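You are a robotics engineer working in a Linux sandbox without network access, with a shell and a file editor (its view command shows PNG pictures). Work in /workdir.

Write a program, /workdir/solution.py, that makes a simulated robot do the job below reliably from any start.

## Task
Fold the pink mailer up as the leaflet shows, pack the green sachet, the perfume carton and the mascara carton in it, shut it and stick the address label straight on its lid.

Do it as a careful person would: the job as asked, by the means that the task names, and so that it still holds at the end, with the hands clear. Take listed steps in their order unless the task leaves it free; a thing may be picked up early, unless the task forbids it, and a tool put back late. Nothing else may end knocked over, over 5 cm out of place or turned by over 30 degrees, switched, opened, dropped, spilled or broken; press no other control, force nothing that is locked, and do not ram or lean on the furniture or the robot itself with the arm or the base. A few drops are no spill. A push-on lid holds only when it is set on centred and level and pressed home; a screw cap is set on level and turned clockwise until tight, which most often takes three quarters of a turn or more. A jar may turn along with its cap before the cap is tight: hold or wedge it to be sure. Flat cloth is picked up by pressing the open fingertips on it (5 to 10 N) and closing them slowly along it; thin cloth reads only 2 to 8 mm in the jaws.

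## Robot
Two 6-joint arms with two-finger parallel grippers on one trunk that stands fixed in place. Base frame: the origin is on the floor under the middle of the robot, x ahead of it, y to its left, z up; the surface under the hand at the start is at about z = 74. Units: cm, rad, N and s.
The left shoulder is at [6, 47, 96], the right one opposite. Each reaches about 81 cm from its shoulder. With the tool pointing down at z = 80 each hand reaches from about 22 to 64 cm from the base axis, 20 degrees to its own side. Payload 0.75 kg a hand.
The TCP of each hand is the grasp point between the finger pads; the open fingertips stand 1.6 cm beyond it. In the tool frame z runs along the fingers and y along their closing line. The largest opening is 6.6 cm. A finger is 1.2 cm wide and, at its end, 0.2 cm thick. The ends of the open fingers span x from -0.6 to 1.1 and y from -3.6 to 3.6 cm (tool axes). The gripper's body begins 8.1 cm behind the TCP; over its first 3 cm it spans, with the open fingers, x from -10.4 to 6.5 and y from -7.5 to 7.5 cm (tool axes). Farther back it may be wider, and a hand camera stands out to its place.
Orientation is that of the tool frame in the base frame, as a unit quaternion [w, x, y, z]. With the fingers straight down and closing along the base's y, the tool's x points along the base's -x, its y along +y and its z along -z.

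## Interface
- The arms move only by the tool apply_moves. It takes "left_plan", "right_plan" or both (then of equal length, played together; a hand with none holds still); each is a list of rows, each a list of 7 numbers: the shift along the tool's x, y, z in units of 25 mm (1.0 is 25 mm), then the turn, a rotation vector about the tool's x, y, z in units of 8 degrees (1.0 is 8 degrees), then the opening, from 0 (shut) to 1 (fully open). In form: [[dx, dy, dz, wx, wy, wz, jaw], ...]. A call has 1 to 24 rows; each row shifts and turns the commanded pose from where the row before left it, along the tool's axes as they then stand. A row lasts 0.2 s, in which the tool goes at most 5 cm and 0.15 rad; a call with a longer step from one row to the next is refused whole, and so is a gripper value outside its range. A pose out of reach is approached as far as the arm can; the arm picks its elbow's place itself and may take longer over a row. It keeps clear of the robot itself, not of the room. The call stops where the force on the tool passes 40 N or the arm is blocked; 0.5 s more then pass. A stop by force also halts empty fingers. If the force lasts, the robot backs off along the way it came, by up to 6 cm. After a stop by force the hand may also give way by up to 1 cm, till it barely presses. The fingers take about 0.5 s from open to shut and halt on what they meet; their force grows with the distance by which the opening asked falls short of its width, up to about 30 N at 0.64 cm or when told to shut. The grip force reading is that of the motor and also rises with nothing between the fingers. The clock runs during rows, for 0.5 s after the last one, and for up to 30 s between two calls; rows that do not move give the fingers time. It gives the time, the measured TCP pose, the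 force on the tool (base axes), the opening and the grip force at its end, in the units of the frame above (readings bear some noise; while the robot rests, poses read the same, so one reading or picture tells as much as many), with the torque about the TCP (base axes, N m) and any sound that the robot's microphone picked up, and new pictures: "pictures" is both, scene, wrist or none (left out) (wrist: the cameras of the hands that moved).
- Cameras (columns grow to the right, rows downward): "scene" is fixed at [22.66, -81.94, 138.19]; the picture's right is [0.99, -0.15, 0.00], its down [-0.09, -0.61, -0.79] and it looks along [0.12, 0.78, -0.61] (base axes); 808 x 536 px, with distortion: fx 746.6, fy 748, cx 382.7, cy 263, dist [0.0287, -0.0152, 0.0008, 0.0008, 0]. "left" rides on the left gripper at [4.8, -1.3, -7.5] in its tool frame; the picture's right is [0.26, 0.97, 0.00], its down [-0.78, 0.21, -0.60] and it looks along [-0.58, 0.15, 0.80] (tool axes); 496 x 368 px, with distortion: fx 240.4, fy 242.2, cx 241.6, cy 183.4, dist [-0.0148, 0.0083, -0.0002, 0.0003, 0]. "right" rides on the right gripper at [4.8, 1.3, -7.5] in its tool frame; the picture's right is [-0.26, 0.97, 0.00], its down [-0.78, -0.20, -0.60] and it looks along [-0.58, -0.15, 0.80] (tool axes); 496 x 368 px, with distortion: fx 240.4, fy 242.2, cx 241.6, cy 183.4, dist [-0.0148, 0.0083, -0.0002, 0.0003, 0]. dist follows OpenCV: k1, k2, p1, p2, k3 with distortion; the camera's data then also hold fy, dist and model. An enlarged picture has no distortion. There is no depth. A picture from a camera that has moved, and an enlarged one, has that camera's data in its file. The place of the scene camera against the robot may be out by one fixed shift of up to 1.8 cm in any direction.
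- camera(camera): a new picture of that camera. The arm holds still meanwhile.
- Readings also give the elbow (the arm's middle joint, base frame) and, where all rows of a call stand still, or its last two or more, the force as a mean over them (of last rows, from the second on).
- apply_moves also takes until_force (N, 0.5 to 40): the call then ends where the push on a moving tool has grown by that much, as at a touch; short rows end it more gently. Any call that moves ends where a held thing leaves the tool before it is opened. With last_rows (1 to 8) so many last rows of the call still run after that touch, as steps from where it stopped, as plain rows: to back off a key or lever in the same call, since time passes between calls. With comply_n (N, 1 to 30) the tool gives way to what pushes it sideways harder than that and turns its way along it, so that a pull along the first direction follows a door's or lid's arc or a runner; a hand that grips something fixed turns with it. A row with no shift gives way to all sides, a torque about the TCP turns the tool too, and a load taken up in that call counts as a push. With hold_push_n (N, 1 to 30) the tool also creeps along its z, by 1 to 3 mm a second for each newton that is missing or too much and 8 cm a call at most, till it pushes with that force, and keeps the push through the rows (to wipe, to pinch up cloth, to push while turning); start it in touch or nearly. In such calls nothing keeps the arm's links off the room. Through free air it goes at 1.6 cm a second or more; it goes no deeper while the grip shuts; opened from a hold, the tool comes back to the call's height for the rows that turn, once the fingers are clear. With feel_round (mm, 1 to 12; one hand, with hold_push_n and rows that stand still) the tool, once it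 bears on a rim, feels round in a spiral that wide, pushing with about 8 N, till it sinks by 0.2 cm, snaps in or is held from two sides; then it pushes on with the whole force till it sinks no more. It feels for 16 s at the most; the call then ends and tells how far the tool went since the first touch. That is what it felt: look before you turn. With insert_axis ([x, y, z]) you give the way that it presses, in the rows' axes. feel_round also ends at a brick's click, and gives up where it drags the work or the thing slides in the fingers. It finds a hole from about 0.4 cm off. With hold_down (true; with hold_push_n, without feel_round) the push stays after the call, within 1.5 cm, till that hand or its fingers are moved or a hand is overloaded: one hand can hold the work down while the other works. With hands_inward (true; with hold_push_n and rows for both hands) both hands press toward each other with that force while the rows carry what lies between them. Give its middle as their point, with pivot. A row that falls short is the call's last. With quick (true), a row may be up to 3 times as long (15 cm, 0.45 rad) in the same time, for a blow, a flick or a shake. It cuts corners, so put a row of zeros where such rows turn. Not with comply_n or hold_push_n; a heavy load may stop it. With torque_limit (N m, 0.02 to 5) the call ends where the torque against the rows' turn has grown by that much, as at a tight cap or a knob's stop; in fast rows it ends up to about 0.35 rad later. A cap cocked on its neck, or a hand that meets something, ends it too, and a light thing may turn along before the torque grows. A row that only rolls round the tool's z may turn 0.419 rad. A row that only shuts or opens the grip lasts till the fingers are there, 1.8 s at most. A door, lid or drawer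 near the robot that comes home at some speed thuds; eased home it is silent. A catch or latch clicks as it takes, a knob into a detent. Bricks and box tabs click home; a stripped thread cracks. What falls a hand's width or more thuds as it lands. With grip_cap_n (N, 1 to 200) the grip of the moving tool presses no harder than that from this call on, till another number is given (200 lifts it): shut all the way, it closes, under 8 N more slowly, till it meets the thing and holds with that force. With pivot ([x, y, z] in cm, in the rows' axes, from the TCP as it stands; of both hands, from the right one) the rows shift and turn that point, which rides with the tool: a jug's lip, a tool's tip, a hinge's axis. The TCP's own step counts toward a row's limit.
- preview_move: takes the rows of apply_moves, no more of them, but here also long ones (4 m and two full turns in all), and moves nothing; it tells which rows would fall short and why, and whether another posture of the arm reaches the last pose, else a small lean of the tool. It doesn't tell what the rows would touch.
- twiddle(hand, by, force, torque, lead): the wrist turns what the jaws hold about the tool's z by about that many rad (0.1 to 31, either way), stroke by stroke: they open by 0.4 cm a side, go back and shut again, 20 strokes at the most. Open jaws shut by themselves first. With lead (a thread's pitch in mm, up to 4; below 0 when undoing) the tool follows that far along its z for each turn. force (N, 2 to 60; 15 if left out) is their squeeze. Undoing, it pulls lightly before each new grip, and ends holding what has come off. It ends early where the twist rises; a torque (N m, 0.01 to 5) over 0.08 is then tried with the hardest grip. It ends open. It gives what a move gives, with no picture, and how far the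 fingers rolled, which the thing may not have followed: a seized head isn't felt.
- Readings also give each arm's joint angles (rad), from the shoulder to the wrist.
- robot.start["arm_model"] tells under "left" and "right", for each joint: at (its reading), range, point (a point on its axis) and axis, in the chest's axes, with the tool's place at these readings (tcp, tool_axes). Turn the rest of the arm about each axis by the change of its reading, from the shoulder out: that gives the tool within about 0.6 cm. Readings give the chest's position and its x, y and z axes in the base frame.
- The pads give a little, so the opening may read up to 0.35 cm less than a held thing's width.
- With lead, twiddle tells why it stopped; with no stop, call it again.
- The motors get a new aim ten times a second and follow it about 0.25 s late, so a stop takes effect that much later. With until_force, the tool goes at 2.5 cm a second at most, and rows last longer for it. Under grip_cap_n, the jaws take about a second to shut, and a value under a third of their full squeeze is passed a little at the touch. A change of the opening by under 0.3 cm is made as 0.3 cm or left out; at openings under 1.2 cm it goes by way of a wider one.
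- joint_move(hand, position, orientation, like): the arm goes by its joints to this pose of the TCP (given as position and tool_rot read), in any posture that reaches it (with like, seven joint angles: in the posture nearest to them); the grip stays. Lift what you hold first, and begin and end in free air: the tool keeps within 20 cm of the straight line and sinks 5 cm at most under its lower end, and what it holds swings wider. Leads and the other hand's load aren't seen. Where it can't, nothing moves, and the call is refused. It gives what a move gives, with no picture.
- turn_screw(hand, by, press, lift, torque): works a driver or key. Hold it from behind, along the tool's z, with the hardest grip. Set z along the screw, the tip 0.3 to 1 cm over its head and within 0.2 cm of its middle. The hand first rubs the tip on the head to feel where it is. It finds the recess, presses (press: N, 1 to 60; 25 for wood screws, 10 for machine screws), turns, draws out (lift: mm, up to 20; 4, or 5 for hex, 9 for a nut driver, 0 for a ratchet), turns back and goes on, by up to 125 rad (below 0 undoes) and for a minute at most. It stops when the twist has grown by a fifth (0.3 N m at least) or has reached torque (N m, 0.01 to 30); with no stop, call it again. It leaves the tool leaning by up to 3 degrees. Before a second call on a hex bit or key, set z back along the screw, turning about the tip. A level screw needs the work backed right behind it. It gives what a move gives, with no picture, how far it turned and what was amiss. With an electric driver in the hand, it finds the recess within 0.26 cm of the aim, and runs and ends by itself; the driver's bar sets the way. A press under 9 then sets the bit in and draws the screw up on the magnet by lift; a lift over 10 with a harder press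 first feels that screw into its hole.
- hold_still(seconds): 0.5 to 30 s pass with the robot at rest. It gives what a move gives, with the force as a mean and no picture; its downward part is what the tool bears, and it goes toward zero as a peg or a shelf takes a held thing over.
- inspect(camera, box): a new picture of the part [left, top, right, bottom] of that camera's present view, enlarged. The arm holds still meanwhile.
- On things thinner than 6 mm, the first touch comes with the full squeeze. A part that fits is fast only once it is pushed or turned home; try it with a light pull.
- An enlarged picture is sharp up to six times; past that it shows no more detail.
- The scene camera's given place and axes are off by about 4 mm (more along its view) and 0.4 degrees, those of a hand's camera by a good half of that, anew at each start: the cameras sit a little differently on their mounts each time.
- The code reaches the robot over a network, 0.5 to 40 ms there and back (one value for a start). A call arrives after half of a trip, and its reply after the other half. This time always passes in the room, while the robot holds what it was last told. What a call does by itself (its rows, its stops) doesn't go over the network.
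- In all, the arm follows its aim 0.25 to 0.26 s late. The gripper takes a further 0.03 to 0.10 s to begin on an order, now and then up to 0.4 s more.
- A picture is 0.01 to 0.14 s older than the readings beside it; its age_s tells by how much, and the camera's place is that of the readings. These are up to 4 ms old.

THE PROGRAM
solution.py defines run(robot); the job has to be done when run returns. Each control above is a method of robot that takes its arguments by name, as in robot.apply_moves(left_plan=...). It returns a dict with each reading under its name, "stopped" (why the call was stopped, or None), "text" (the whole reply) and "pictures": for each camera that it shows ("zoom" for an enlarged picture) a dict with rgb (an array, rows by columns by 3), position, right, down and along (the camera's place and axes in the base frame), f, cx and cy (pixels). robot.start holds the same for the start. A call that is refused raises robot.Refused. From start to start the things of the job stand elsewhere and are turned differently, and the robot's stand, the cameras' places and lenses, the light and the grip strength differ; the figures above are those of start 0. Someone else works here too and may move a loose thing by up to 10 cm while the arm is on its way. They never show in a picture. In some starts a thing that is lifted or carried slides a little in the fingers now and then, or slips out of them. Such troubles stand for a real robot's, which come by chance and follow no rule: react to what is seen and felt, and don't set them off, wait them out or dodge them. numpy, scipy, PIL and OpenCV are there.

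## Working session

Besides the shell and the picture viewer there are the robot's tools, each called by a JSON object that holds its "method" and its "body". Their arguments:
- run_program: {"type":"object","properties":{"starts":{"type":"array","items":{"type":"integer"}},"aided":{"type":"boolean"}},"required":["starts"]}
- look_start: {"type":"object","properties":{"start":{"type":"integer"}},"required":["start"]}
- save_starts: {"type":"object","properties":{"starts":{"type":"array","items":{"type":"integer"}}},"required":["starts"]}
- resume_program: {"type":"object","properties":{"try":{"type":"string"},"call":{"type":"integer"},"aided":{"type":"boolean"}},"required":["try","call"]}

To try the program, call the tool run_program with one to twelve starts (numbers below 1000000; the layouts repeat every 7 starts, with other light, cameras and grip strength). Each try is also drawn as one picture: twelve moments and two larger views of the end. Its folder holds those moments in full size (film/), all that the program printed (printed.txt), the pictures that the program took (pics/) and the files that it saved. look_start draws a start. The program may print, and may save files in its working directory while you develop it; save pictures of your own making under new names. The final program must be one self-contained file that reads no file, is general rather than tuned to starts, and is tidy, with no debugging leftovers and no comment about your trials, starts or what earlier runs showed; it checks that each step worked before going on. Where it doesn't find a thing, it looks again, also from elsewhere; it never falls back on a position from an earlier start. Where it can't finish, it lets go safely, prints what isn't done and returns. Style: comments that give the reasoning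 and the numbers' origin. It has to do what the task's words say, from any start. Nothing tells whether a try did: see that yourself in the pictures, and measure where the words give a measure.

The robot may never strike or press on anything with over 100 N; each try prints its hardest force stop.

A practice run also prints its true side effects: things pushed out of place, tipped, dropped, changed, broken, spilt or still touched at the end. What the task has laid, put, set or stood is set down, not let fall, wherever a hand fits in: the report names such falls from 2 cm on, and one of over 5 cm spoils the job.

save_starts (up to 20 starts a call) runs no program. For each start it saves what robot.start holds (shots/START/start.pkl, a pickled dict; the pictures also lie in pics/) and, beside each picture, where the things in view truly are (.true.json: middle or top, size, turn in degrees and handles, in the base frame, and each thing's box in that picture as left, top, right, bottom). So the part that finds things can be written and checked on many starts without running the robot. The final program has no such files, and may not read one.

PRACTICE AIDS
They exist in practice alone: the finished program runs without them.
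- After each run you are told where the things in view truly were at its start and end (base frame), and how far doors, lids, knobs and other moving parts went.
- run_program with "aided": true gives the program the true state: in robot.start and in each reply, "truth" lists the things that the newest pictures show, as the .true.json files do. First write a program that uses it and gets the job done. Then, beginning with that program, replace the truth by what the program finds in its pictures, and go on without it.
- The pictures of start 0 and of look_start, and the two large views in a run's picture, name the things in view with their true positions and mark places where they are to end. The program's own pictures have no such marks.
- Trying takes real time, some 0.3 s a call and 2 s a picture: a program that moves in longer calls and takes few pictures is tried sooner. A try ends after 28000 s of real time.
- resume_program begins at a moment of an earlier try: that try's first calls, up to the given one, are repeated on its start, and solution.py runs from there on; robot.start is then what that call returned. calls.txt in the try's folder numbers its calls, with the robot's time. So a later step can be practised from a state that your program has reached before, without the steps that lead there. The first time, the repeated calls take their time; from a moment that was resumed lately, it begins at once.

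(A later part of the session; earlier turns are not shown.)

```bash
cd /workdir
mkdir -p dev/bak11; cp dev/p*.py dev/bak11/; cut -c1-250 runs/065_start111/log.txt | sed -n '12,140p'
```

```text
== mark job0 call 8 t 26.7
== mark done square the blank up call 8 t 26.7
>> done: square the blank up 8 27
9 31 lift_edge<crease_front l -10.2 3.0 4.5 F -3 6 2 w6.6/0; r 4.5 -0.5 2.9 F -6 5 3 w0.0/19;  | 38.1 1.1 -0.6
   LOOK 0.2s pose err 0.2 -0.3 0.0 |  | unseen []
10 33 pry<lift_edge l -10.1 3.2 0.2 F -1 -1 6 w6.6/0; r 4.4 -0.5 0.2 F -6 5 20 w0.0/20;  | 38.1 1.1 -0.6
11 35 pry<lift_edge l -8.5 3.4 0.3 F -15 8 8 w6.6/1; r 4.4 -0.4 0.2 F 0 4 18 w0.0/19;  | 38.1 1.1 -0.5
  !! ['stopped in row 5 (right hand): the force on the tool passed its limit at 40 N (the readings are from after the stop); the commanded pose is now the measured one']
12 36 pry<lift_edge l -8.3 3.4 0.8 F -3 5 1 w6.6/0; r 4.6 -0.4 0.2 F 0 -0 2 w0.0/20;  | 38.4 1.1 -0.8
>> prying the front panel again: stopped in row 5 (right hand): the force on the tool passed its limit at 40 N (the readings are from after the stop); the commanded pose is now the measured one
13 38 lift_edge<crease_front l -9.9 3.1 5.2 F 0 0 -4 w6.6/0; r 4.2 -0.5 2.9 F 7 -7 -4 w0.0/20;  | 38.2 0.9 -0.7
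   LOOK 0.3s pose err 0.2 -0.2 -0.2 |  | unseen []
14 41 pry<lift_edge l -10.0 3.2 0.2 F -3 5 14 w6.6/0; r 4.2 -0.2 0.2 F -6 5 20 w0.0/20;  | 38.3 0.9 -0.7
15 42 pry<lift_edge l -8.4 3.2 0.3 F -14 6 11 w6.6/2; r 4.1 -0.3 0.2 F 3 3 18 w0.0/20;  | 38.3 0.9 -0.7
16 45 pry<lift_edge l -7.9 3.4 1.6 F -14 1 -6 w6.6/1; r 4.4 -0.2 0.2 F 4 3 16 w0.0/20; F=13 | 38.6 1.0 -1.6
17 46 pry<lift_edge l -7.5 3.5 2.7 F -12 3 -4 w6.6/1; r 4.4 -0.3 0.2 F 7 -2 16 w0.0/20; F=24 | 38.7 1.0 -1.8
18 48 lift_edge<crease_front l -9.9 3.1 5.4 F 0 1 -4 w6.6/0; r 4.4 -0.3 2.8 F 6 -6 -6 w0.0/20; F=7 | 38.6 0.9 -1.7
   LOOK 0.4s pose err 0.1 -0.2 -0.2 |  | unseen []
19 54 park<withdraw l -2.3 23.1 16.9 F -0 -0 -3 w6.6/0; r -2.3 23.2 17.2 F 6 -4 -1 w6.6/0;  | 38.6 0.9 -1.7
   LOOK 0.3s pose err 0.1 -0.3 -0.2 |  | unseen []
== mark job1 call 19 t 53.5
20 58 lift_edge<crease_wing l 17.2 11.6 4.0 F -10 6 1 w6.6/0; r 16.8 3.0 3.0 F -10 6 2 w0.0/20;  | 38.6 0.9 -1.7
   LOOK 0.2s pose err 0.3 -0.2 -0.3 |  | unseen []
21 61 pry<lift_edge l 17.2 11.4 0.2 F -9 5 11 w6.6/0; r 16.8 3.0 0.1 F -5 4 19 w0.0/20;  | 38.7 0.9 -1.7
22 62 pry<lift_edge l 17.1 10.3 0.2 F -12 21 14 w6.6/1; r 16.8 3.0 0.0 F -4 9 16 w0.0/20;  | 38.7 1.0 -1.6
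23 64 pry<lift_edge l 17.1 10.3 1.0 F 14 5 -3 w6.6/1; r 16.9 3.0 0.1 F 4 5 15 w0.0/20; Lw=9 | 38.7 1.0 -1.7
24 65 pry<lift_edge l 17.4 9.6 2.6 F -9 18 5 w6.6/1; r 16.9 3.1 0.0 F 4 3 16 w0.0/20; Lw=28 | 38.9 1.1 -2.5
25 68 lift_edge<crease_wing l 17.1 11.6 5.2 F 1 -0 -3 w6.6/0; r 16.7 3.0 2.4 F 11 -8 -5 w0.0/20; Lw=8 | 38.7 1.0 -2.7
   LOOK 0.4s pose err 0.2 -0.2 -0.2 |  | unseen []
26 70 pry<lift_edge l 16.8 11.3 0.2 F -14 9 14 w6.6/1; r 16.9 3.2 0.1 F -2 1 18 w0.0/21;  | 38.7 1.0 -2.7
27 72 pry<lift_edge l 16.8 10.2 0.1 F -13 19 13 w6.6/2; r 17.0 3.2 0.1 F -2 7 19 w0.0/20;  | 38.8 1.1 -2.7
28 74 pry<lift_edge l 17.3 9.6 1.8 F -5 13 1 w6.6/1; r 17.0 3.3 0.1 F 6 1 18 w0.0/20; Lw=27 | 38.9 1.2 -3.5
29 76 lift_edge<crease_wing l 17.1 11.5 5.1 F 1 -0 -4 w6.6/0; r 16.6 3.3 2.4 F 10 -7 -6 w0.0/20; Lw=10 | 38.7 1.1 -3.8
   LOOK 0.3s pose err 0.2 -0.2 -0.2 |  | unseen []
30 82 park<withdraw l -2.4 23.1 16.6 F 6 -2 -2 w6.6/0; r -2.1 23.3 17.1 F 5 -4 -2 w6.6/0;  | 38.7 1.1 -3.8
   LOOK 0.2s pose err 0.1 -0.2 -0.2 |  | unseen []
== mark job1 call 30 t 81.5
31 87 raise_back<achieve l 16.1 15.6 11.3 F 2 0 2 w6.6/0; r 0.1 -2.9 3.3 F -3 7 3 w0.0/20;  | 38.7 1.1 -3.8
32 90 raise_back<achieve l 16.0 15.1 10.8 F 7 -2 -4 w6.6/0;  | 38.7 1.1 -3.8
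   LOOK 0.2s pose err 0.2 -0.2 -0.1 |  | unseen []
  !! ['stopped in row 19 (left hand): the force on the tool passed its limit at 40 N (the readings are from after the stop); the commanded pose is now the measured one']
33 95 raise_back<achieve l 17.3 8.0 2.8 F -2 -0 0 w6.5/0; r -0.1 -2.8 0.3 F -1 -1 3 w0.0/20; B=2 Lw=17 | 38.7 1.2 -4.0
>> trouble with the back wall: stopped in row 19 (left hand): the force on the tool passed its limit at 40 N (the readings are from after the stop); the commanded pose is now the measured one
34 97 back_off<withdraw l 17.1 12.6 6.3 F 9 -3 -5 w6.6/0; r -3.3 -1.9 4.8 F 2 -10 -4 w2.0/0; Lw=12 | 38.8 2.5 -1.0 z74.9 t6
35 102 park<withdraw l 6.4 20.7 15.3 F 8 -1 -1 w6.6/0; r -2.4 23.2 17.2 F 5 -4 -0 w6.6/0; Lw=10 | 39.1 3.5 0.2
36 106 park<withdraw l -2.0 23.4 17.3 F 6 -4 -1 w6.6/0;  | 39.1 3.5 0.2
   LOOK 0.3s pose err 0.1 -0.2 -0.1 |  | unseen []
== mark job1 call 36 t 106.2
37 111 lift_edge<crease_wing l 17.5 12.1 5.6 F -8 6 1 w6.6/0; r 16.8 2.9 2.8 F -13 9 3 w0.0/20; B=-0 | 39.1 3.5 0.4
   LOOK 0.2s pose err 0.3 -0.2 -0.3 |  | unseen []
38 114 pry<lift_edge l 17.2 12.0 0.1 F -11 8 8 w6.6/1; r 16.5 3.2 0.2 F 2 -3 7 w0.0/20;  | 39.0 3.5 0.2
39 115 pry<lift_edge l 17.0 10.1 0.2 F -9 14 7 w6.6/1; r 16.5 3.1 0.3 F 5 1 7 w0.0/20;  | 38.9 3.5 0.4
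40 117 pry<lift_edge l 17.3 9.0 2.5 F -1 8 -1 w6.6/1; r 16.5 3.2 0.2 F 7 -0 8 w0.0/20; Lw=38 | 39.0 3.7 -0.6
41 119 lift_edge<crease_wing l 17.8 12.1 6.3 F 3 -2 -4 w6.6/0; r 16.6 2.9 2.8 F -9 7 -0 w0.0/20; Lw=15 | 38.9 3.5 -0.5
   LOOK 0.3s pose err 0.3 -0.2 -0.2 |  | unseen []
42 124 park<withdraw l -2.1 23.2 17.3 F 5 -3 -1 w6.6/0; r -2.1 23.1 17.3 F 7 -5 -1 w6.6/0; Rfe=1 | 38.9 3.5 -0.5
   LOOK 0.2s pose err 0.1 -0.2 -0.2 |  | unseen []
== mark job1 call 42 t 124.4
43 130 raise_back<achieve l 16.6 16.2 12.0 F 1 0 3 w6.6/0; r -0.1 -3.2 3.1 F -2 6 2 w0.0/20;  | 38.9 3.5 -0.5
44 134 raise_back<achieve l 16.6 15.7 11.6 F 2 -1 -1 w6.6/0;  | 38.9 3.5 -0.5
   LOOK 0.2s pose err 0.2 -0.2 -0.2 |  | unseen []
45 138 raise_back<achieve l 16.3 6.5 2.8 F -7 5 4 w6.6/0; r -0.3 -3.0 0.3 F 1 -2 16 w0.0/20; B=2 Lw=26 | 38.9 3.6 -0.6
46 142 raise_back<achieve l -0.5 8.1 10.1 F 6 -1 -4 w6.6/1; B=104 Lid=5 Lw=16 | 38.9 3.6 -0.6
47 145 raise_back<achieve l 2.4 5.6 10.9 F 2 -2 9 w0.2/26; B=106 Lid=1 Lw=6 | 38.9 3.6 -0.5
48 146 raise_back<achieve r -0.4 -3.0 1.0 F 3 -8 -4 w0.0/20;  | 38.9 3.6 -0.5
49 148 raise_back<achieve r -4.6 19.7 5.3 F 2 -5 -2 w0.0/20;  | 38.9 3.6 -0.6
50 150 raise_back<achieve l -1.0 5.7 9.1 F 2 -3 4 w0.2/26; B=127 Lid=-0 | 38.8 3.6 -1.1
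51 151 raise_back<achieve l -2.7 5.8 7.0 F 4 -3 7 w0.2/26; Lid=5 Lbe=-4 Lw=5 | 38.5 3.8 0.0
52 152 raise_back<achieve l -3.1 5.8 6.6 F 3 -1 12 w0.3/26; Lid=7 Lbe=-9 Lw=4 | 38.9 3.8 -0.8
54 161 raise_back<achieve l 7.1 6.2 11.4 F -4 3 7 w0.2/26; B=90 Lid=-4 Lo=3 Lbe=-10 Lw=7 | 40.6 3.0 4.0 z74.7 t3
55 166 park<withdraw l 1.7 20.9 16.9 F 8 -2 -1 w5.8/0; r -2.2 23.0 17.2 F -1 -0 -4 w6.6/0; Lo=0 | 40.6 3.0 4.7
56 169 park<withdraw l -1.9 23.4 17.3 F 5 -2 -1 w6.4/0;  | 40.6 3.0 4.7
   LOOK 0.9s pose err -0.0 -0.3 -0.3 | B 83/90? Lid 0/-4? Rbe -10/0? | unseen []
== mark job1 call 56 t 169.1
57 174 raise_front<achieve l -9.3 -1.9 5.4 F -3 9 2 w6.4/0; r 1.8 7.4 3.2 F -7 4 2 w0.0/20; B=85 Lid=-1 Lfe=1 Rbe=-10 | 40.6 3.0 4.7
   LOOK 0.3s pose err 0.1 -0.3 -0.3 |  | unseen []
58 177 pry<raise_front l -9.2 -1.7 0.3 F -4 9 11 w6.4/0; r 1.6 7.5 0.2 F -5 4 18 w0.0/21;  | 40.6 3.0 4.7
59 179 pry<raise_front l -8.4 -1.7 0.2 F -17 10 7 w6.6/5; r 1.6 7.5 0.2 F 4 2 17 w0.0/20;  | 40.7 3.0 4.6
60 181 pry<raise_front l -7.3 -1.3 1.8 F -12 4 -5 w6.6/5; r 1.9 7.8 0.1 F 3 2 16 w0.0/21; F=21 B=83 | 41.5 2.9 1.8
61 183 pry<raise_front l -2.5 -1.7 4.7 F -9 10 0 w6.5/2; r 2.0 7.8 0.2 F 0 2 16 w0.0/20; F=80 | 41.6 2.9 1.3
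62 184 pry<raise_front l -2.0 -1.7 4.8 F -11 10 0 w6.5/2; r 2.0 7.8 0.2 F 1 2 15 w0.0/20; F=85 | 41.6 2.9 1.0
63 185 raise_front<achieve l 0.8 -1.1 3.6 F -9 14 14 w2.0/1; r 2.0 7.7 0.2 F 2 1 16 w0.0/21; F=142 B=82 Lfe=-13 Rfe=-13 | 42.1 3.0 -1.7
65 197 park<withdraw l -2.2 23.5 17.2 F 4 -4 -0 w6.6/0; r -2.0 20.9 15.6 F 0 -0 -4 w4.2/0; F?146 Lfe=-10 Rfe=-10 | 41.5 2.5 -2.9
66 199 park<withdraw r -2.3 23.0 17.1 F -1 0 -4 w6.6/0;  | 41.5 2.6 -3.0
   LOOK 1.0s pose err -0.0 -0.3 -0.2 | F 87/146? | unseen []
== mark job1 call 66 t 198.9
== mark done raise the front and back walls call 66 t 198.9
>> done: raise the front and back walls 66 199
67 204 fold_ears<achieve l 0.4 16.2 6.3 F -5 1 3 w5.4/0; r -1.5 2.4 3.1 F 0 1 2 w0.0/21; F=85 B=81 | 41.5 2.6 -3.0
   LOOK 0.3s pose err 0.1 -0.3 -0.2 |  | unseen []
68 207 fold_ear<fold_ears l 6.4 13.8 1.6 F -7 2 3 w4.0/0; r -1.7 2.6 0.2 F 0 0 16 w0.0/20;  | 41.5 2.6 -2.9
69 208 fold_ear<fold_ears l 3.1 13.5 1.4 F 8 -2 -5 w4.0/0; Lbe=18 | 41.5 2.6 -2.9
70 209 fold_ear<fold_ears l 1.2 12.6 1.8 F 7 -1 -6 w4.0/1; Lbe=45 | 41.5 2.6 -2.9
71 210 fold_ear<fold_ears l 0.3 9.8 2.2 F 5 -2 -5 w2.9/0; Lbe=84 | 41.5 2.6 -2.9
72 211 fold_ear<fold_ears l 1.1 7.7 2.3 F 2 -1 -5 w2.6/0; B=80 Lbe=111 | 41.5 2.6 -2.9
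73 212 fold_ear<fold_ears l 3.2 6.1 2.4 F -4 3 3 w3.3/0; B=68 Lbe=148 | 41.5 2.6 -3.0
75 219 fold_ear<fold_ears l 0.3 16.5 5.2 F 7 -4 -6 w3.3/0; B=66 Lbe=85 | 41.5 2.6 -2.9
76 220 fold_ear<fold_ears l -5.6 13.8 1.7 F -3 2 4 w4.0/0;  | 41.5 2.6 -2.9
77 222 fold_ear<fold_ears l -2.6 13.8 1.9 F -5 1 3 w4.0/0; F=86 Lfe=17 | 41.5 2.6 -2.9
78 223 fold_ear<fold_ears l -0.1 12.3 2.0 F -6 3 2 w4.0/0; F=89 Lfe=54 | 41.5 2.6 -3.1
79 224 fold_ear<fold_ears l 0.1 9.7 2.4 F -1 4 5 w0.7/0; F=73 Lfe=67 | 41.5 2.6 -2.9
80 225 fold_ear<fold_ears l -2.9 6.8 1.9 F -3 4 3 w0.0/20; F=71 Lfe=13 | 41.5 2.6 -2.9
81 226 fold_ear<fold_ears l -3.9 6.4 1.7 F -3 2 3 w0.0/20; Lfe=6 | 41.5 2.6 -2.9
83 232 fold_ear<fold_ears l 0.4 16.4 5.4 F -2 -0 -4 w0.0/21; Lfe=17 | 41.5 2.6 -2.9
84 237 park<withdraw l -2.1 23.5 17.2 F 6 -3 0 w6.6/0; r -2.3 23.0 17.2 F -1 -0 -4 w6.6/0;  | 41.5 2.5 -2.9
   LOOK 1.0s pose err -0.1 -0.3 -0.2 |  | unseen []
== mark job2 call 84 t 236.8
85 242 fold_ears<achieve l 0.3 16.3 6.5 F -4 2 3 w5.3/0; r -1.4 2.6 3.0 F -0 -0 2 w0.0/20;  | 41.5 2.5 -2.8
   LOOK 0.3s pose err 0.0 -0.3 -0.2 |  | unseen []
86 245 fold_ear<fold_ears l -3.8 14.0 1.8 F -4 2 2 w4.0/0; r -1.5 2.8 0.1 F -0 -1 19 w0.0/20;  | 41.5 2.5 -3.0
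87 246 fold_ear<fold_ears l -0.7 12.3 2.7 F -4 2 2 w4.0/0; F=74 Lfe=56 | 41.5 2.5 -3.0
88 247 fold_ear<fold_ears l -1.8 8.3 3.1 F -3 3 3 w0.0/21; Lfe=19 | 41.5 2.5 -3.0
89 248 fold_ear<fold_ears l -4.4 6.4 2.1 F -3 2 3 w0.0/21; F=70 Lfe=0 | 41.5 2.5 -3.0
91 254 fold_ear<fold_ears l 0.5 16.4 5.3 F -1 0 -4 w0.0/20; Lfe=12 | 41.5 2.5 -3.0
92 259 park<withdraw l -2.1 23.5 17.2 F 6 -3 0 w6.6/0; r -2.3 23.1 17.4 F 1 -1 -3 w6.6/0;  | 41.5 2.4 -2.9
   LOOK 0.8s pose err -0.1 -0.3 -0.2 |  | unseen []
== mark job2 call 92 t 259.4
93 264 fold_ears<achieve l 0.2 16.4 6.3 F -4 1 2 w5.4/0; r -1.4 2.7 3.0 F -2 5 2 w0.0/19;  | 41.5 2.4 -3.0
   LOOK 0.3s pose err -0.0 -0.3 -0.1 |  | unseen []
94 267 fold_ear<fold_ears l -4.1 14.0 1.9 F -4 2 4 w4.0/0; r -1.7 3.0 0.2 F -1 2 20 w0.0/20; Lfe=14 | 41.5 2.4 -3.0
95 268 fold_ear<fold_ears l -0.6 12.5 2.8 F -5 3 3 w4.0/0; F=76 Lfe=54 | 41.5 2.4 -3.0
96 269 fold_ear<fold_ears l -1.4 9.1 3.0 F -4 3 3 w0.8/0; Lfe=19 | 41.5 2.4 -3.0
97 270 fold_ear<fold_ears l -3.6 6.7 2.4 F -4 3 3 w0.0/20; F=74 Lfe=6 | 41.5 2.4 -3.0
98 271 fold_ear<fold_ears l -4.5 6.3 2.0 F -4 3 4 w0.0/20; F=71 Lfe=1 | 41.5 2.4 -3.0
100 277 fold_ear<fold_ears l 0.5 16.3 5.6 F -0 -0 -5 w0.0/20; Lfe=12 | 41.5 2.4 -2.9
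101 282 park<withdraw l -2.1 23.5 17.3 F 7 -3 -1 w6.6/0; r -2.3 23.1 17.3 F 0 1 -3 w6.6/0;  | 41.5 2.4 -2.9
   LOOK 0.8s pose err -0.1 -0.3 -0.1 |  | unseen []
== mark job2 call 101 t 282.3
>> gave up on the left ears at 101
```

View /workdir/runs/065_start113/film.png

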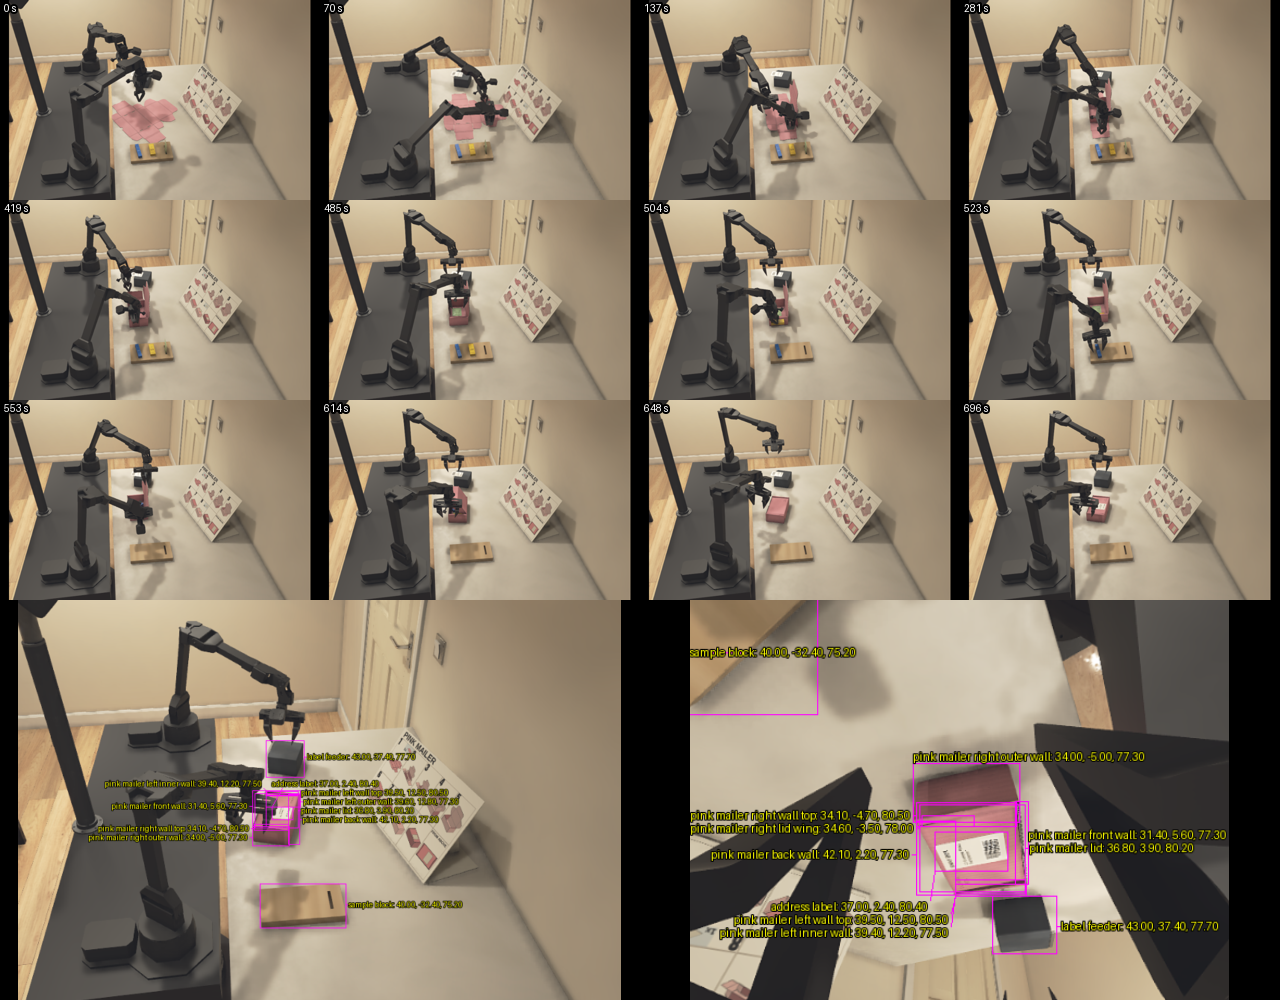

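```bash
cd /workdir; for s in 113 112; do echo "--- $s"; grep -n "fold_ear" runs/065_start$s/log.txt | cut -c1-200 | sed 's/<fold_ears//'; done
```

```text
--- 113
76:53 166 fold_ears<achieve l -0.0 15.7 6.1 F -4 3 3 w5.2/0; r -1.0 2.8 2.6 F -1 1 2 w0.0/23; F=86 B=83 | 39.9 0.8 -2.5
78:54 169 fold_ear l 6.1 13.2 1.4 F -7 2 4 w4.0/0; r -1.2 3.0 0.1 F -1 -1 21 w0.0/24;  | 39.9 0.8 -2.5
79:55 170 fold_ear l 2.8 13.1 1.2 F 8 -1 -6 w4.0/1; Lbe=20 | 39.9 0.8 -2.5
80:56 171 fold_ear l 0.8 12.1 1.6 F 7 -1 -4 w4.0/0; Lbe=52 | 39.9 0.8 -2.5
81:57 172 fold_ear l -0.2 9.3 2.0 F 5 -1 -4 w2.9/0; Lbe=90 | 39.9 0.8 -2.5
82:58 174 fold_ear l 0.5 7.2 2.1 F 0 3 -4 w2.6/0; B=81 Lbe=115 | 39.9 0.8 -2.6
83:59 175 fold_ear l 3.0 5.3 2.4 F -5 5 3 w3.3/0; B=71 Lbe=154 | 39.9 0.8 -2.6
84:61 181 fold_ear l -0.2 15.7 5.0 F 5 -3 -4 w3.3/0; Lbe=89 | 39.9 0.8 -2.5
85:62 183 fold_ear l -6.1 13.3 1.5 F -3 3 3 w3.8/0;  | 39.9 0.8 -2.5
86:63 184 fold_ear l -3.1 13.1 1.7 F -5 1 4 w3.9/0; Lfe=14 | 39.9 0.8 -2.5
87:64 185 fold_ear l -1.2 12.2 1.7 F -6 3 4 w3.9/1; F=90 Lfe=44 | 39.9 0.8 -2.5
88:65 187 fold_ear l -0.9 9.6 1.8 F -4 4 4 w1.6/0; F=87 Lfe=90 | 39.9 0.8 -2.5
89:66 188 fold_ear l -2.1 7.3 1.8 F -4 4 3 w0.0/26; F=81 Lfe=121 | 39.9 0.8 -2.5
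90:67 189 fold_ear l -4.4 5.7 1.7 F -3 4 3 w0.0/26; F=74 Lfe=158 | 39.9 0.8 -2.5
91:69 195 fold_ear l -0.1 15.8 5.0 F -1 -0 -4 w0.0/26; Lfe=92 | 39.9 0.8 -2.5
95:71 205 fold_ears<achieve l -1.4 2.7 2.9 F -1 1 2 w0.0/25; r 0.0 16.0 6.1 F -4 2 3 w5.3/0;  | 39.9 0.6 -2.6
97:72 208 fold_ear l -1.4 2.7 0.2 F -2 2 22 w0.0/25; r 6.3 13.3 1.4 F -5 3 3 w4.0/0;  | 39.9 0.5 -2.5
98:73 209 fold_ear r 3.2 13.3 1.4 F 6 -2 -6 w4.0/1; B=80 Rbe=16 | 39.9 0.5 -2.5
99:74 210 fold_ear r 1.5 12.5 2.1 F 6 -2 -5 w4.0/0; Rbe=46 | 39.9 0.5 -2.5
100:75 212 fold_ear r 0.5 9.6 2.9 F 3 -0 -4 w2.9/0; Rbe=89 | 39.9 0.5 -2.5
101:76 213 fold_ear r 1.4 7.1 3.4 F -6 4 3 w2.6/0; B=76 Rbe=120 | 39.9 0.5 -2.6
102:77 214 fold_ear r 3.2 5.5 2.4 F -4 4 3 w3.4/0; B=70 Rbe=156 | 39.9 0.5 -2.7
103:79 220 fold_ear r 0.1 15.9 5.2 F 4 -3 -4 w3.3/0; Rbe=91 | 39.9 0.5 -2.6
104:80 222 fold_ear r -6.1 13.6 1.5 F -1 2 4 w4.0/0;  | 40.0 0.5 -2.6
105:81 223 fold_ear r -3.1 13.5 1.7 F -5 2 3 w4.0/0; F=84 Rfe=14 | 40.0 0.5 -2.6
106:82 224 fold_ear r -1.3 12.6 2.2 F -6 4 3 w4.0/0; Rfe=43 | 40.0 0.5 -2.6
107:83 226 fold_ear r -1.1 9.8 2.6 F -4 4 3 w1.6/0; F=85 Rfe=89 | 40.0 0.5 -2.5
108:84 227 fold_ear r -2.3 7.5 2.5 F -3 5 3 w0.0/26; F=80 Rfe=120 | 40.0 0.5 -2.5
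109:85 228 fold_ear r -4.5 6.0 1.9 F -3 4 4 w0.0/25; F=75 Rfe=160 | 40.0 0.5 -2.4
110:87 234 fold_ear r 0.1 15.9 5.2 F 3 -3 -5 w0.0/26; Rfe=93 | 40.0 0.5 -2.5
--- 112
71:49 159 fold_ears<achieve l 0.2 15.7 6.3 F -4 3 2 w5.3/0; r -1.1 3.0 2.6 F -1 1 3 w0.0/26; F=86 B=82 | 40.0 1.2 -0.4
73:50 162 fold_ear l 6.0 13.1 1.6 F -6 3 3 w4.0/0; r -1.2 2.9 0.3 F -4 6 22 w0.0/26;  | 40.0 1.2 -0.4
74:51 163 fold_ear l 2.9 13.1 1.6 F 7 -2 -5 w4.0/0; B=85 Lbe=20 | 40.0 1.2 -0.4
75:52 164 fold_ear l 0.9 12.1 1.9 F 6 -2 -5 w4.0/0; Lbe=52 | 40.0 1.2 -0.4
76:53 166 fold_ear l -0.1 9.3 2.2 F 5 -1 -6 w2.9/0; Lbe=91 | 40.0 1.2 -0.4
77:54 167 fold_ear l 0.9 6.9 2.7 F -1 2 -3 w2.6/0; B=78 Lbe=119 | 40.0 1.2 -0.4
78:55 168 fold_ear l 3.0 5.3 2.2 F -4 4 3 w3.3/0; B=70 Lbe=155 | 40.0 1.2 -0.4
79:57 174 fold_ear l 0.0 15.8 5.3 F 4 -2 -3 w3.3/0; Lbe=90 | 40.0 1.2 -0.4
80:58 176 fold_ear l -4.1 13.4 1.8 F -3 2 4 w4.0/0; F=81 Lfe=-14 | 40.0 1.2 -0.4
81:59 177 fold_ear l -0.4 11.9 2.1 F -4 2 2 w4.0/0; Lfe=-13 | 40.0 1.3 -0.4
82:60 178 fold_ear l -1.2 8.5 2.1 F -4 3 3 w0.8/0;  | 40.0 1.3 -0.4
83:61 180 fold_ear l -3.5 5.9 1.8 F -4 3 2 w0.0/26;  | 40.0 1.3 -0.4
84:62 180 fold_ear l -4.5 5.6 1.7 F -3 2 3 w0.0/26; F=79 | 40.0 1.3 -0.4
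85:64 187 fold_ear l -0.0 15.7 5.2 F -2 -0 -5 w0.0/26;  | 40.0 1.3 -0.4
89:66 197 fold_ears<achieve l 0.1 15.6 6.5 F -3 3 3 w5.3/0; r -1.2 2.8 2.7 F 0 -0 3 w0.0/24;  | 39.9 1.2 -0.4
91:67 200 fold_ear l -6.1 13.1 1.9 F -2 2 4 w4.0/0; r -1.3 3.0 0.2 F -2 3 22 w0.0/24;  | 39.9 1.2 -0.3
92:68 201 fold_ear l -3.0 13.2 1.9 F -5 2 4 w4.0/0; F=86 Lfe=13 | 39.9 1.2 -0.3
93:69 202 fold_ear l -1.3 12.2 2.3 F -5 3 2 w4.0/1; Lfe=45 | 39.9 1.2 -0.3
94:70 204 fold_ear l -0.8 9.6 2.5 F -4 3 3 w1.6/0; Lfe=91 | 39.9 1.2 -0.3
95:71 205 fold_ear l -2.2 7.3 2.3 F -3 3 2 w0.0/25; F=80 Lfe=122 | 39.9 1.2 -0.3
96:72 206 fold_ear l -4.4 5.8 2.0 F -3 4 3 w0.0/26; F=74 Lfe=158 | 39.9 1.2 -0.4
97:74 212 fold_ear l 0.2 15.7 5.4 F -1 -0 -3 w0.0/26; Lfe=92 | 39.9 1.2 -0.2
101:76 222 fold_ears<achieve l -1.2 2.5 3.2 F 1 -1 3 w0.0/24; r 0.2 16.0 6.0 F -3 3 2 w5.3/0;  | 39.8 1.1 -0.4
103:77 225 fold_ear l -1.4 2.7 0.2 F -3 3 18 w0.0/24; r 6.3 13.4 1.3 F -6 2 3 w4.0/0;  | 39.8 1.1 -0.4
104:78 226 fold_ear r 3.3 13.4 1.4 F 7 -1 -5 w4.0/1; B=78 Rbe=16 | 39.8 1.1 -0.4
105:79 227 fold_ear r 1.4 12.5 1.8 F 7 -2 -5 w4.0/1; Rbe=45 | 39.8 1.1 -0.4
106:80 229 fold_ear r 0.6 9.7 2.6 F 2 -0 -6 w2.9/0; Rbe=86 | 39.8 1.1 -0.4
107:81 230 fold_ear r 1.5 7.3 3.0 F -4 4 1 w2.6/0; B=76 Rbe=119 | 39.8 1.1 -0.4
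108:82 231 fold_ear r 3.3 5.6 2.2 F -5 4 4 w3.3/0; B=69 Rbe=157 | 39.8 1.1 -0.4
109:84 237 fold_ear r -0.0 16.0 5.0 F 4 -3 -4 w3.3/0; Rbe=91 | 39.8 1.1 -0.4
110:85 239 fold_ear r -5.9 13.6 1.5 F -3 3 4 w3.8/0;  | 39.8 1.1 -0.4
111:86 240 fold_ear r -3.1 13.3 1.7 F -4 2 4 w3.8/1; F=83 Rfe=15 | 39.8 1.1 -0.3
112:87 242 fold_ear r -1.4 12.5 2.0 F -5 4 2 w3.8/0; Rfe=44 | 39.8 1.1 -0.3
113:88 243 fold_ear r -1.0 9.9 2.5 F -4 4 3 w1.5/0; Rfe=86 | 39.8 1.1 -0.3
114:89 244 fold_ear r -2.1 7.7 2.2 F -3 4 3 w0.0/26; F=81 Rfe=116 | 39.8 1.1 -0.3
115:90 245 fold_ear r -4.4 6.2 1.8 F -3 3 3 w0.0/26; F=75 Rfe=157 | 39.8 1.1 -0.2
116:92 251 fold_ear r 0.1 16.1 5.1 F 1 -1 -4 w0.0/26; Rfe=91 | 39.8 1.1 -0.3
```

```bash
cd /workdir; awk '/done: lock the right/{f=1} f' runs/065_start115/log.txt | cut -c1-230 | head -90
```

```text
>> done: lock the right side wall 119 336
120 342 park<withdraw l 0.2 13.2 0.2 F -2 12 18 w0.0/25; r -1.4 3.4 0.2 F 4 -6 12 w0.0/26;  | 35.9 -0.3 -0.2
121 348 park<withdraw l -1.9 23.1 17.3 F 2 -2 -3 w6.6/0; r -2.0 22.6 16.9 F 1 -1 -3 w6.1/0;  | 35.8 -0.5 -0.2
122 349 park<withdraw r -2.0 23.0 17.4 F 0 -0 -4 w6.6/0;  | 35.8 -0.5 -0.2
   LOOK 0.4s pose err -0.3 0.0 -0.3 |  | unseen []
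== mark job4 call 122 t 348.7
123 353 lift_edge<crease_side l -0.2 20.3 4.4 F 0 -1 2 w6.6/0; r -1.0 2.8 3.2 F 0 -0 3 w0.0/26; B=88 Lid=-0 | 35.8 -0.5 -0.2
   LOOK 0.3s pose err -0.2 0.0 -0.3 |  | unseen []
124 356 pry<lift_edge l -0.4 20.4 0.1 F -4 4 6 w6.6/1; r -1.4 3.2 0.1 F 1 -1 14 w0.0/26;  | 35.8 -0.5 -0.2
125 357 pry<lift_edge l -0.3 19.5 0.1 F -7 18 16 w6.6/1; r -1.4 3.1 0.1 F -2 9 15 w0.0/26;  | 35.8 -0.4 -0.2
126 359 pry<lift_edge l 0.1 18.5 2.5 F 1 12 2 w6.6/1; r -1.3 3.3 0.1 F -1 12 20 w0.0/26; Lt=10 Li=12 | 35.9 -0.6 -1.3
127 362 pry<lift_edge l -0.6 16.0 5.9 F 4 -4 -2 w6.6/0; r -1.2 3.2 0.2 F -0 10 20 w0.0/26; Lo=10 Lt=12 Li=33 | 35.9 -0.6 -1.1
128 364 pry<lift_edge l -0.2 12.0 7.2 F -5 7 2 w6.6/1; r -1.2 3.1 0.2 F -3 10 20 w0.0/26; Lo=20 Lt=18 Li=65 | 35.9 -0.6 -1.2
129 364 pry<lift_edge l -0.2 11.6 7.2 F -4 7 2 w6.6/1; Li=72 | 35.9 -0.6 -1.2
130 367 lift_edge<crease_side l 0.1 19.1 9.1 F 0 0 -4 w6.6/0; r -1.3 3.1 2.5 F 0 1 -4 w0.0/26; Lt=5 Li=33 | 35.9 -0.6 -1.2
   LOOK 0.8s pose err -0.2 -0.1 -0.3 | Lo 5/20? Lt 15/5 Li 24/33 | unseen ['Lt', 'Li']
131 372 lift_side<fold_side l 0.3 17.6 4.8 F -4 4 1 w0.2/33; r -1.3 3.1 0.2 F -1 2 20 w0.0/26; Lo=8 Lt=10 Li=51 | 35.9 -0.7 -1.2
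132 374 lift_side<fold_side l 0.1 14.7 9.4 F 8 -3 -4 w0.2/33; Lo=54 Lt=2 Li=15 | 35.8 -0.7 -0.8
133 377 lift_side<fold_side l -0.2 17.2 7.5 F 3 -2 0 w5.2/0; Lo=23 Lt=4 Li=24 | 35.7 -0.6 -0.2
   LOOK 0.8s pose err -0.2 -0.1 -0.4 |  | unseen ['Lt', 'Li']
134 381 lift_side<fold_side l -4.0 13.9 3.7 F 1 0 2 w0.2/24; Lo=40 Lt=1 Li=8 | 35.7 -0.6 -0.2
135 385 lift_side<fold_side l -3.4 15.7 0.7 F -2 6 6 w0.2/24; Lo=4 Lt=92 Li=12 | 35.9 -0.6 -1.2
137 393 lift_side<fold_side l -3.5 13.6 5.0 F -3 7 1 w0.2/24; Lo=49 Lt=50 Li=11 | 35.9 -0.6 -1.3
138 395 lift_side<fold_side l -3.8 14.3 12.0 F 0 0 -3 w5.3/0; Lid=-1 Lt=53 Li=20 | 35.9 -0.2 -1.4
   LOOK 1.0s pose err -0.2 -0.5 -0.1 | Lo 19/49? | unseen ['Lt', 'Li']
139 400 raise_side<fold_side l -0.9 15.5 1.2 F -6 8 6 w0.0/25; Lo=16 Lt=62 | 35.9 -0.6 -1.2
140 402 raise_side<fold_side l -0.7 9.1 4.8 F -2 3 -1 w0.0/26; Lo=90 Lt=53 Li=21 Lbe=90 | 36.5 -1.3 -5.0
142 410 raise_side<fold_side l -1.2 15.5 5.4 F 4 -3 -3 w4.9/0; Lo=50 Lbe=88 | 36.5 -1.3 -5.1
   LOOK 1.0s pose err -0.2 0.1 -0.2 | Lt 57/53 Li 18/21 Lbe 91/88 | unseen ['Lt', 'Li']
143 414 roll_side<fold_side l -0.9 7.8 5.9 F -0 3 -4 w4.9/1; Lo=90 Lt=54 Li=29 Lbe=90 | 36.5 -1.3 -4.9
144 416 roll_side<fold_side l -0.8 7.3 4.8 F -3 4 3 w4.6/1; Lt=73 Li=38 | 36.5 -1.2 -4.9
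145 418 roll_side<fold_side r -3.2 14.2 11.3 F 3 -4 -1 w0.0/26; Lo=89 | 36.5 -1.4 -5.0
146 421 lock_side<fold_side l -0.8 8.8 2.8 F 2 -5 4 w2.5/14; Lo=90 Lt=82 Li=84 Lbe=94 | 36.4 -1.0 -5.6
  !! ['stopped in row 4 (left hand): the held thing left the tool; the commanded pose is now the measured one']
147 423 lock_side<fold_side l -0.8 9.3 2.6 F -0 3 2 w1.4/28; Lt=73 Li=107 Lfe=90 Lbe=90 | 36.4 -1.2 -6.1
148 424 lock_side<fold_side l -0.8 9.3 2.7 F 4 -6 5 w1.4/27; r -3.1 14.3 11.3 F 0 1 0 w0.0/26;  | 36.4 -1.2 -5.9
  !! ['heard: click, click']
149 425 lock_side<fold_side l -1.1 9.6 0.9 F 3 -4 17 w1.7/10; F=89 Lt=82 Li=98 | 36.2 -1.0 -6.1
150 427 lock_side<fold_side l -1.0 8.7 9.2 F -1 -1 -4 w4.8/0;  | 35.9 -1.7 -5.1
151 431 park<withdraw l -1.9 22.8 17.5 F 6 -3 -0 w6.3/0; r -2.0 23.1 17.2 F 1 -0 -4 w6.6/0;  | 35.9 -1.7 -5.1
   LOOK 1.2s pose err -0.3 -0.0 -0.4 | F 92/89? Li 92/97? Lfe 96/90 | unseen ['Lt']
== mark job4 call 151 t 431.3
== mark done lock the left side wall call 151 t 431.3
>> done: lock the left side wall 151 431
152 434 search<pick_up r 6.3 39.9 21.9 F -5 1 -2 w6.6/0;  | 35.8 -1.7 -5.5
153 436 search<pick_up r 14.4 42.1 23.8 F -7 1 -2 w6.6/0;  | 35.9 -1.7 -5.4
154 438 search<pick_up r -0.9 43.2 23.8 F 4 -0 0 w6.6/0;  | 35.9 -1.7 -5.4
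155 440 search<pick_up r 4.8 25.9 26.0 F -4 4 -2 w6.6/0;  | 35.8 -1.7 -5.5
156 442 pick_up<pack r 17.8 31.6 16.2 F -7 1 0 w6.6/0;  | 35.8 -1.7 -5.5
157 444 pick_up<pack r 10.8 31.4 9.3 F 5 -1 -2 w6.6/0;  | 35.9 -1.7 -5.6
158 446 pick_up<pack r 17.5 31.3 9.4 F -7 2 0 w6.6/0;  | 35.8 -1.7 -5.5
159 448 pick_up<pack r 17.2 31.4 6.6 F 1 -1 3 w3.5/0;  | 35.8 -1.7 -5.5
160 451 pick_up<pack r 11.1 33.8 9.4 F 4 -2 -1 w6.6/0;  | 35.8 -1.7 -5.5
161 452 pick_up<pack r 17.4 31.4 9.5 F -7 3 0 w6.6/0;  | 35.8 -1.7 -5.5
162 455 pick_up<pack r 17.2 31.5 6.7 F -0 -0 3 w3.5/0;  | 35.8 -1.7 -5.5
163 457 pick_up<pack r 11.4 33.4 9.5 F 7 -1 -2 w6.5/0;  | 35.8 -1.7 -5.5
164 459 pick_up<pack r 17.3 31.6 9.4 F -7 2 1 w6.5/0;  | 35.8 -1.7 -5.5
165 461 pick_up<pack r 17.1 31.6 6.7 F 1 -0 2 w3.5/0;  | 35.8 -1.7 -5.5
>> trouble with the green sachet: could not get the fingers round the green sachet
166 464 back_off<withdraw l -1.7 24.4 23.1 F 1 -0 -3 w6.3/0; r 17.1 31.5 15.6 F 0 -1 -4 w5.5/0;  | 35.8 -1.7 -5.5
167 466 park<withdraw l -2.3 23.0 17.1 F 0 0 2 w6.3/0; r -2.2 22.9 17.1 F 5 -3 -1 w6.4/0;  | 35.9 -1.7 -5.1
   LOOK 0.4s pose err -0.3 0.0 -0.4 |  | unseen []
== mark job5 call 167 t 466.1
168 468 is_packed<pack_good r -0.2 5.9 13.6 F -3 8 4 w6.4/0;  | 36.1 0.6 -4.0 z74.3 t1
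169 473 is_packed<pack_good r -1.7 -0.0 14.0 F -3 8 -0 w6.4/0; Lid=1 | 36.1 1.0 -3.1
170 478 park<withdraw l -2.4 22.9 16.9 F -2 1 -0 w6.3/0; r -2.4 23.1 17.0 F 3 -4 -0 w6.4/0;  | 36.1 1.1 -3.5
   LOOK 0.4s pose err -0.2 -0.0 -0.2 |  | unseen []
== mark job5 call 170 t 477.9
171 480 search<pick_up r 4.9 42.7 21.8 F -5 1 -1 w6.4/0;  | 36.0 1.1 -4.0
172 482 search<pick_up r 12.7 45.6 23.5 F -7 1 -1 w6.4/0; B=90 | 36.1 1.0 -3.4
173 484 search<pick_up r -2.4 46.2 23.6 F 5 -1 0 w6.4/0;  | 36.1 1.1 -3.5
174 486 search<pick_up r 3.7 28.5 25.9 F -5 4 -2 w6.4/0;  | 36.1 1.0 -3.5
175 488 pick_up<pack r 16.6 35.0 16.2 F -5 2 0 w6.4/0;  | 36.1 1.1 -3.5
176 490 pick_up<pack r 9.6 34.5 9.5 F 6 -1 -2 w6.4/0;  | 36.1 1.0 -3.5
177 492 pick_up<pack r 16.2 34.7 9.5 F -6 2 0 w6.4/0;  | 36.1 1.1 -3.5
178 494 pick_up<pack r 10.0 34.1 9.5 F 7 -2 -2 w6.4/0;  | 36.1 1.0 -3.5
179 496 pick_up<pack r 16.2 34.7 9.5 F -6 2 0 w6.4/0;  | 36.1 1.1 -3.5
180 498 pick_up<pack r 16.2 34.7 6.6 F 0 -1 2 w3.5/0;  | 36.1 1.1 -3.5
181 500 pick_up<pack r 10.1 36.7 9.6 F 6 -2 -1 w6.6/0;  | 36.1 1.1 -3.5
182 502 pick_up<pack r 16.1 34.9 9.6 F -7 3 1 w6.6/0;  | 36.1 1.1 -3.5
183 504 pick_up<pack r 9.8 33.7 9.6 F 6 -2 -2 w6.6/0;  | 36.1 1.0 -3.5
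184 506 pick_up<pack r 16.1 34.8 9.7 F -5 2 0 w6.6/0;  | 36.1 1.1 -3.5
>> trouble with the green sachet: could not get the fingers round the green sachet
185 509 back_off<withdraw l -1.5 21.1 23.3 F -0 -1 -3 w6.3/0; r 16.2 34.8 15.4 F 1 -1 -4 w6.6/0;  | 36.1 1.0 -3.5
186 511 park<withdraw l -2.3 23.1 17.0 F 1 -1 2 w6.3/0; r -2.1 22.6 17.1 F 5 -4 -2 w6.6/0;  | 36.1 1.0 -3.3
   LOOK 0.4s pose err -0.2 -0.0 -0.3 |  | unseen []
== mark job5 call 186 t 510.8
187 513 is_packed<pack_good r -0.3 6.2 13.7 F -4 9 4 w6.6/0;  | 36.4 3.0 -2.0 z74.2 t1
188 518 is_packed<pack_good r -1.7 -0.2 13.8 F -3 9 0 w6.6/0;  | 36.3 3.6 -1.3
189 523 park<withdraw l -2.4 23.2 16.8 F -1 -0 2 w6.3/0; r -2.2 23.0 17.1 F 5 -5 -1 w6.6/0;  | 36.3 3.6 -1.3
```

```bash
cd /workdir; awk '/done: shut the/{f=1} f' runs/065_start112/log.txt | cut -c1-420 | head -60;  awk '/done: shut the/{f=1} f' runs/065_start113/log.txt | cut -c1-220 | head -60
```

```text
>> done: shut the mailer 241 666
242 669 search<take_label l -10.4 37.6 22.0 F 7 -0 -0 w6.6/0;  | 36.8 3.3 -17.1
243 671 take_label<stick_label l -11.9 35.1 17.3 F 1 1 3 w6.6/0;  | 36.8 3.3 -17.1
244 677 take_label<stick_label l -14.6 29.2 13.7 F 0 -1 3 w5.1/0;  | 36.8 3.3 -17.1
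  !! ["left hand out of reach, approached as far as the arm can: row 3 (row 3: the arm would meet the robot's body; short by 1.9 cm and 0.017 rad)"]
245 678 take_label<stick_label l -14.3 29.3 9.6 F -2 2 5 w5.1/0;  | 36.8 3.3 -17.1
>> trouble with sticking the label: a pose was out of reach
  !! ["left hand out of reach, approached as far as the arm can: row 4 (row 4: the arm would meet the robot's body; short by 1.3 cm and 0.017 rad)"]
246 679 back_off<withdraw l -14.4 29.3 9.7 F 0 -1 -6 w6.6/0; r -6.8 18.0 20.5 F 0 0 -4 w6.6/0;  | 36.8 3.3 -17.1
>> stopped while withdrawing: a pose was out of reach
  !! ["left hand out of reach, approached as far as the arm can: row 4 (row 4: the arm would meet the robot's body; short by 1.3 cm and 0.017 rad)"]
247 681 back_off<withdraw l -14.4 29.5 10.1 F 3 -1 -7 w6.6/0; r -6.8 17.8 22.9 F 1 0 -3 w6.6/0;  | 36.8 3.3 -17.1
>> stopped while withdrawing: a pose was out of reach
  !! ["left hand out of reach, approached as far as the arm can: row 4 (row 4: the arm would meet the robot's body; short by 1.1 cm and 0.0 rad)"]
248 682 back_off<withdraw l -14.8 29.7 10.4 F 3 -0 -4 w6.6/0; r -6.8 17.7 25.4 F 1 0 -2 w6.6/0;  | 36.8 3.3 -17.1
>> stopped while withdrawing: a pose was out of reach
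>> gave up on the hands could not be taken clear at 248
>> done: shut the mailer 234 646
235 648 search<take_label l -10.5 37.5 22.0 F 4 -0 -1 w6.6/0;  | 36.4 3.2 -17.2
236 650 take_label<stick_label l -6.7 37.6 17.3 F 1 -0 2 w6.6/0;  | 36.4 3.2 -17.2
237 656 take_label<stick_label l -12.3 34.4 11.7 F 1 -0 2 w5.1/0;  | 36.4 3.2 -17.2
238 657 take_label<stick_label l -12.2 34.5 7.8 F -2 -2 2 w5.1/0;  | 36.4 3.2 -17.2
239 658 take_label<stick_label l -10.4 34.6 7.7 F -3 -2 2 w5.1/0;  | 36.4 3.2 -17.2
240 660 take_label<stick_label l -10.2 34.5 8.6 F -2 -0 2 w0.0/31;  | 36.4 3.2 -17.2 <address -7.1 34.9 8.5 y-110.0 t1>
241 663 take_label<stick_label l -7.0 34.5 18.6 F 5 3 -2 w0.0/30;  | 36.4 3.2 -17.2 <address -4.9 34.8 16.2 y-109.0 t49>
242 666 stick_label<achieve l -0.6 -1.7 14.9 F 1 -0 3 w0.0/31;  | 36.4 3.2 -17.2 <address 1.5 -1.3 12.5 y-108.0 t50>
   LOOK 0.4s pose err 0.4 -0.1 0.2 |  | unseen []
243 669 stick_label<achieve l -1.9 -1.6 9.2 F 1 -0 3 w0.0/30; r 3.1 16.0 14.4 F 3 -3 0 w0.0/26;  | 36.4 3.2 -17.2 <address 1.3 -1.4 8.2 y-107.0 t20>
244 672 stick_label<achieve r 3.1 2.1 6.5 F -1 4 12 w0.0/26;  | 36.4 3.2 -17.2 <address 1.2 -1.3 8.1 y-108.0 t27>
245 674 stick_label<achieve l -2.2 -1.7 8.9 F 5 -1 -3 w1.4/0;  | 36.4 3.2 -17.2 <address 0.9 -1.3 7.7 y-108.0 t19>
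246 675 stick_label<achieve l -3.9 -1.7 8.9 F 4 -1 -5 w1.4/0;  | 36.4 3.2 -17.2 <address 0.5 -1.3 6.7 y-108.0 t6>
247 676 stick_label<achieve l -5.8 -1.7 9.4 F 4 -1 -6 w1.4/0;  | 36.4 3.2 -17.2
248 677 stick_label<achieve l -6.1 -1.7 9.7 F 5 -2 -5 w1.4/0;  | 36.4 3.2 -17.2
249 683 stick_label<achieve l -6.9 7.9 16.8 F 4 -2 -5 w1.4/0; r 0.1 0.4 6.3 F -2 6 13 w0.0/26;  | 36.4 3.2 -17.2 <address 0.7 -0.8 6.4 y-108.0 t2>
250 688 stick_label<achieve r -2.8 4.4 6.5 F 1 -3 -4 w0.0/26;  | 36.4 3.2 -17.2
251 689 stick_label<achieve r -2.7 5.1 15.3 F -0 0 -4 w0.0/26;  | 36.4 3.2 -17.2
252 695 park<withdraw l -2.1 22.7 17.1 F 3 -1 -2 w6.3/0; r -1.9 23.2 17.2 F 0 1 -4 w6.6/0;  | 36.4 3.2 -17.2
253 696 park<withdraw l -2.2 23.1 17.0 F 5 -0 -1 w6.6/0;  | 36.4 3.2 -17.2
   LOOK 0.4s pose err 0.8 0.6 -0.1 |  | unseen []
== mark job9 call 253 t 695.6
>> the label lies at u, v = 0.6, -1.4 cm on the lid, turned by 0 degrees
== mark done stick the label on call 253 t 695.6
>> done: stick the label on 253 696
```

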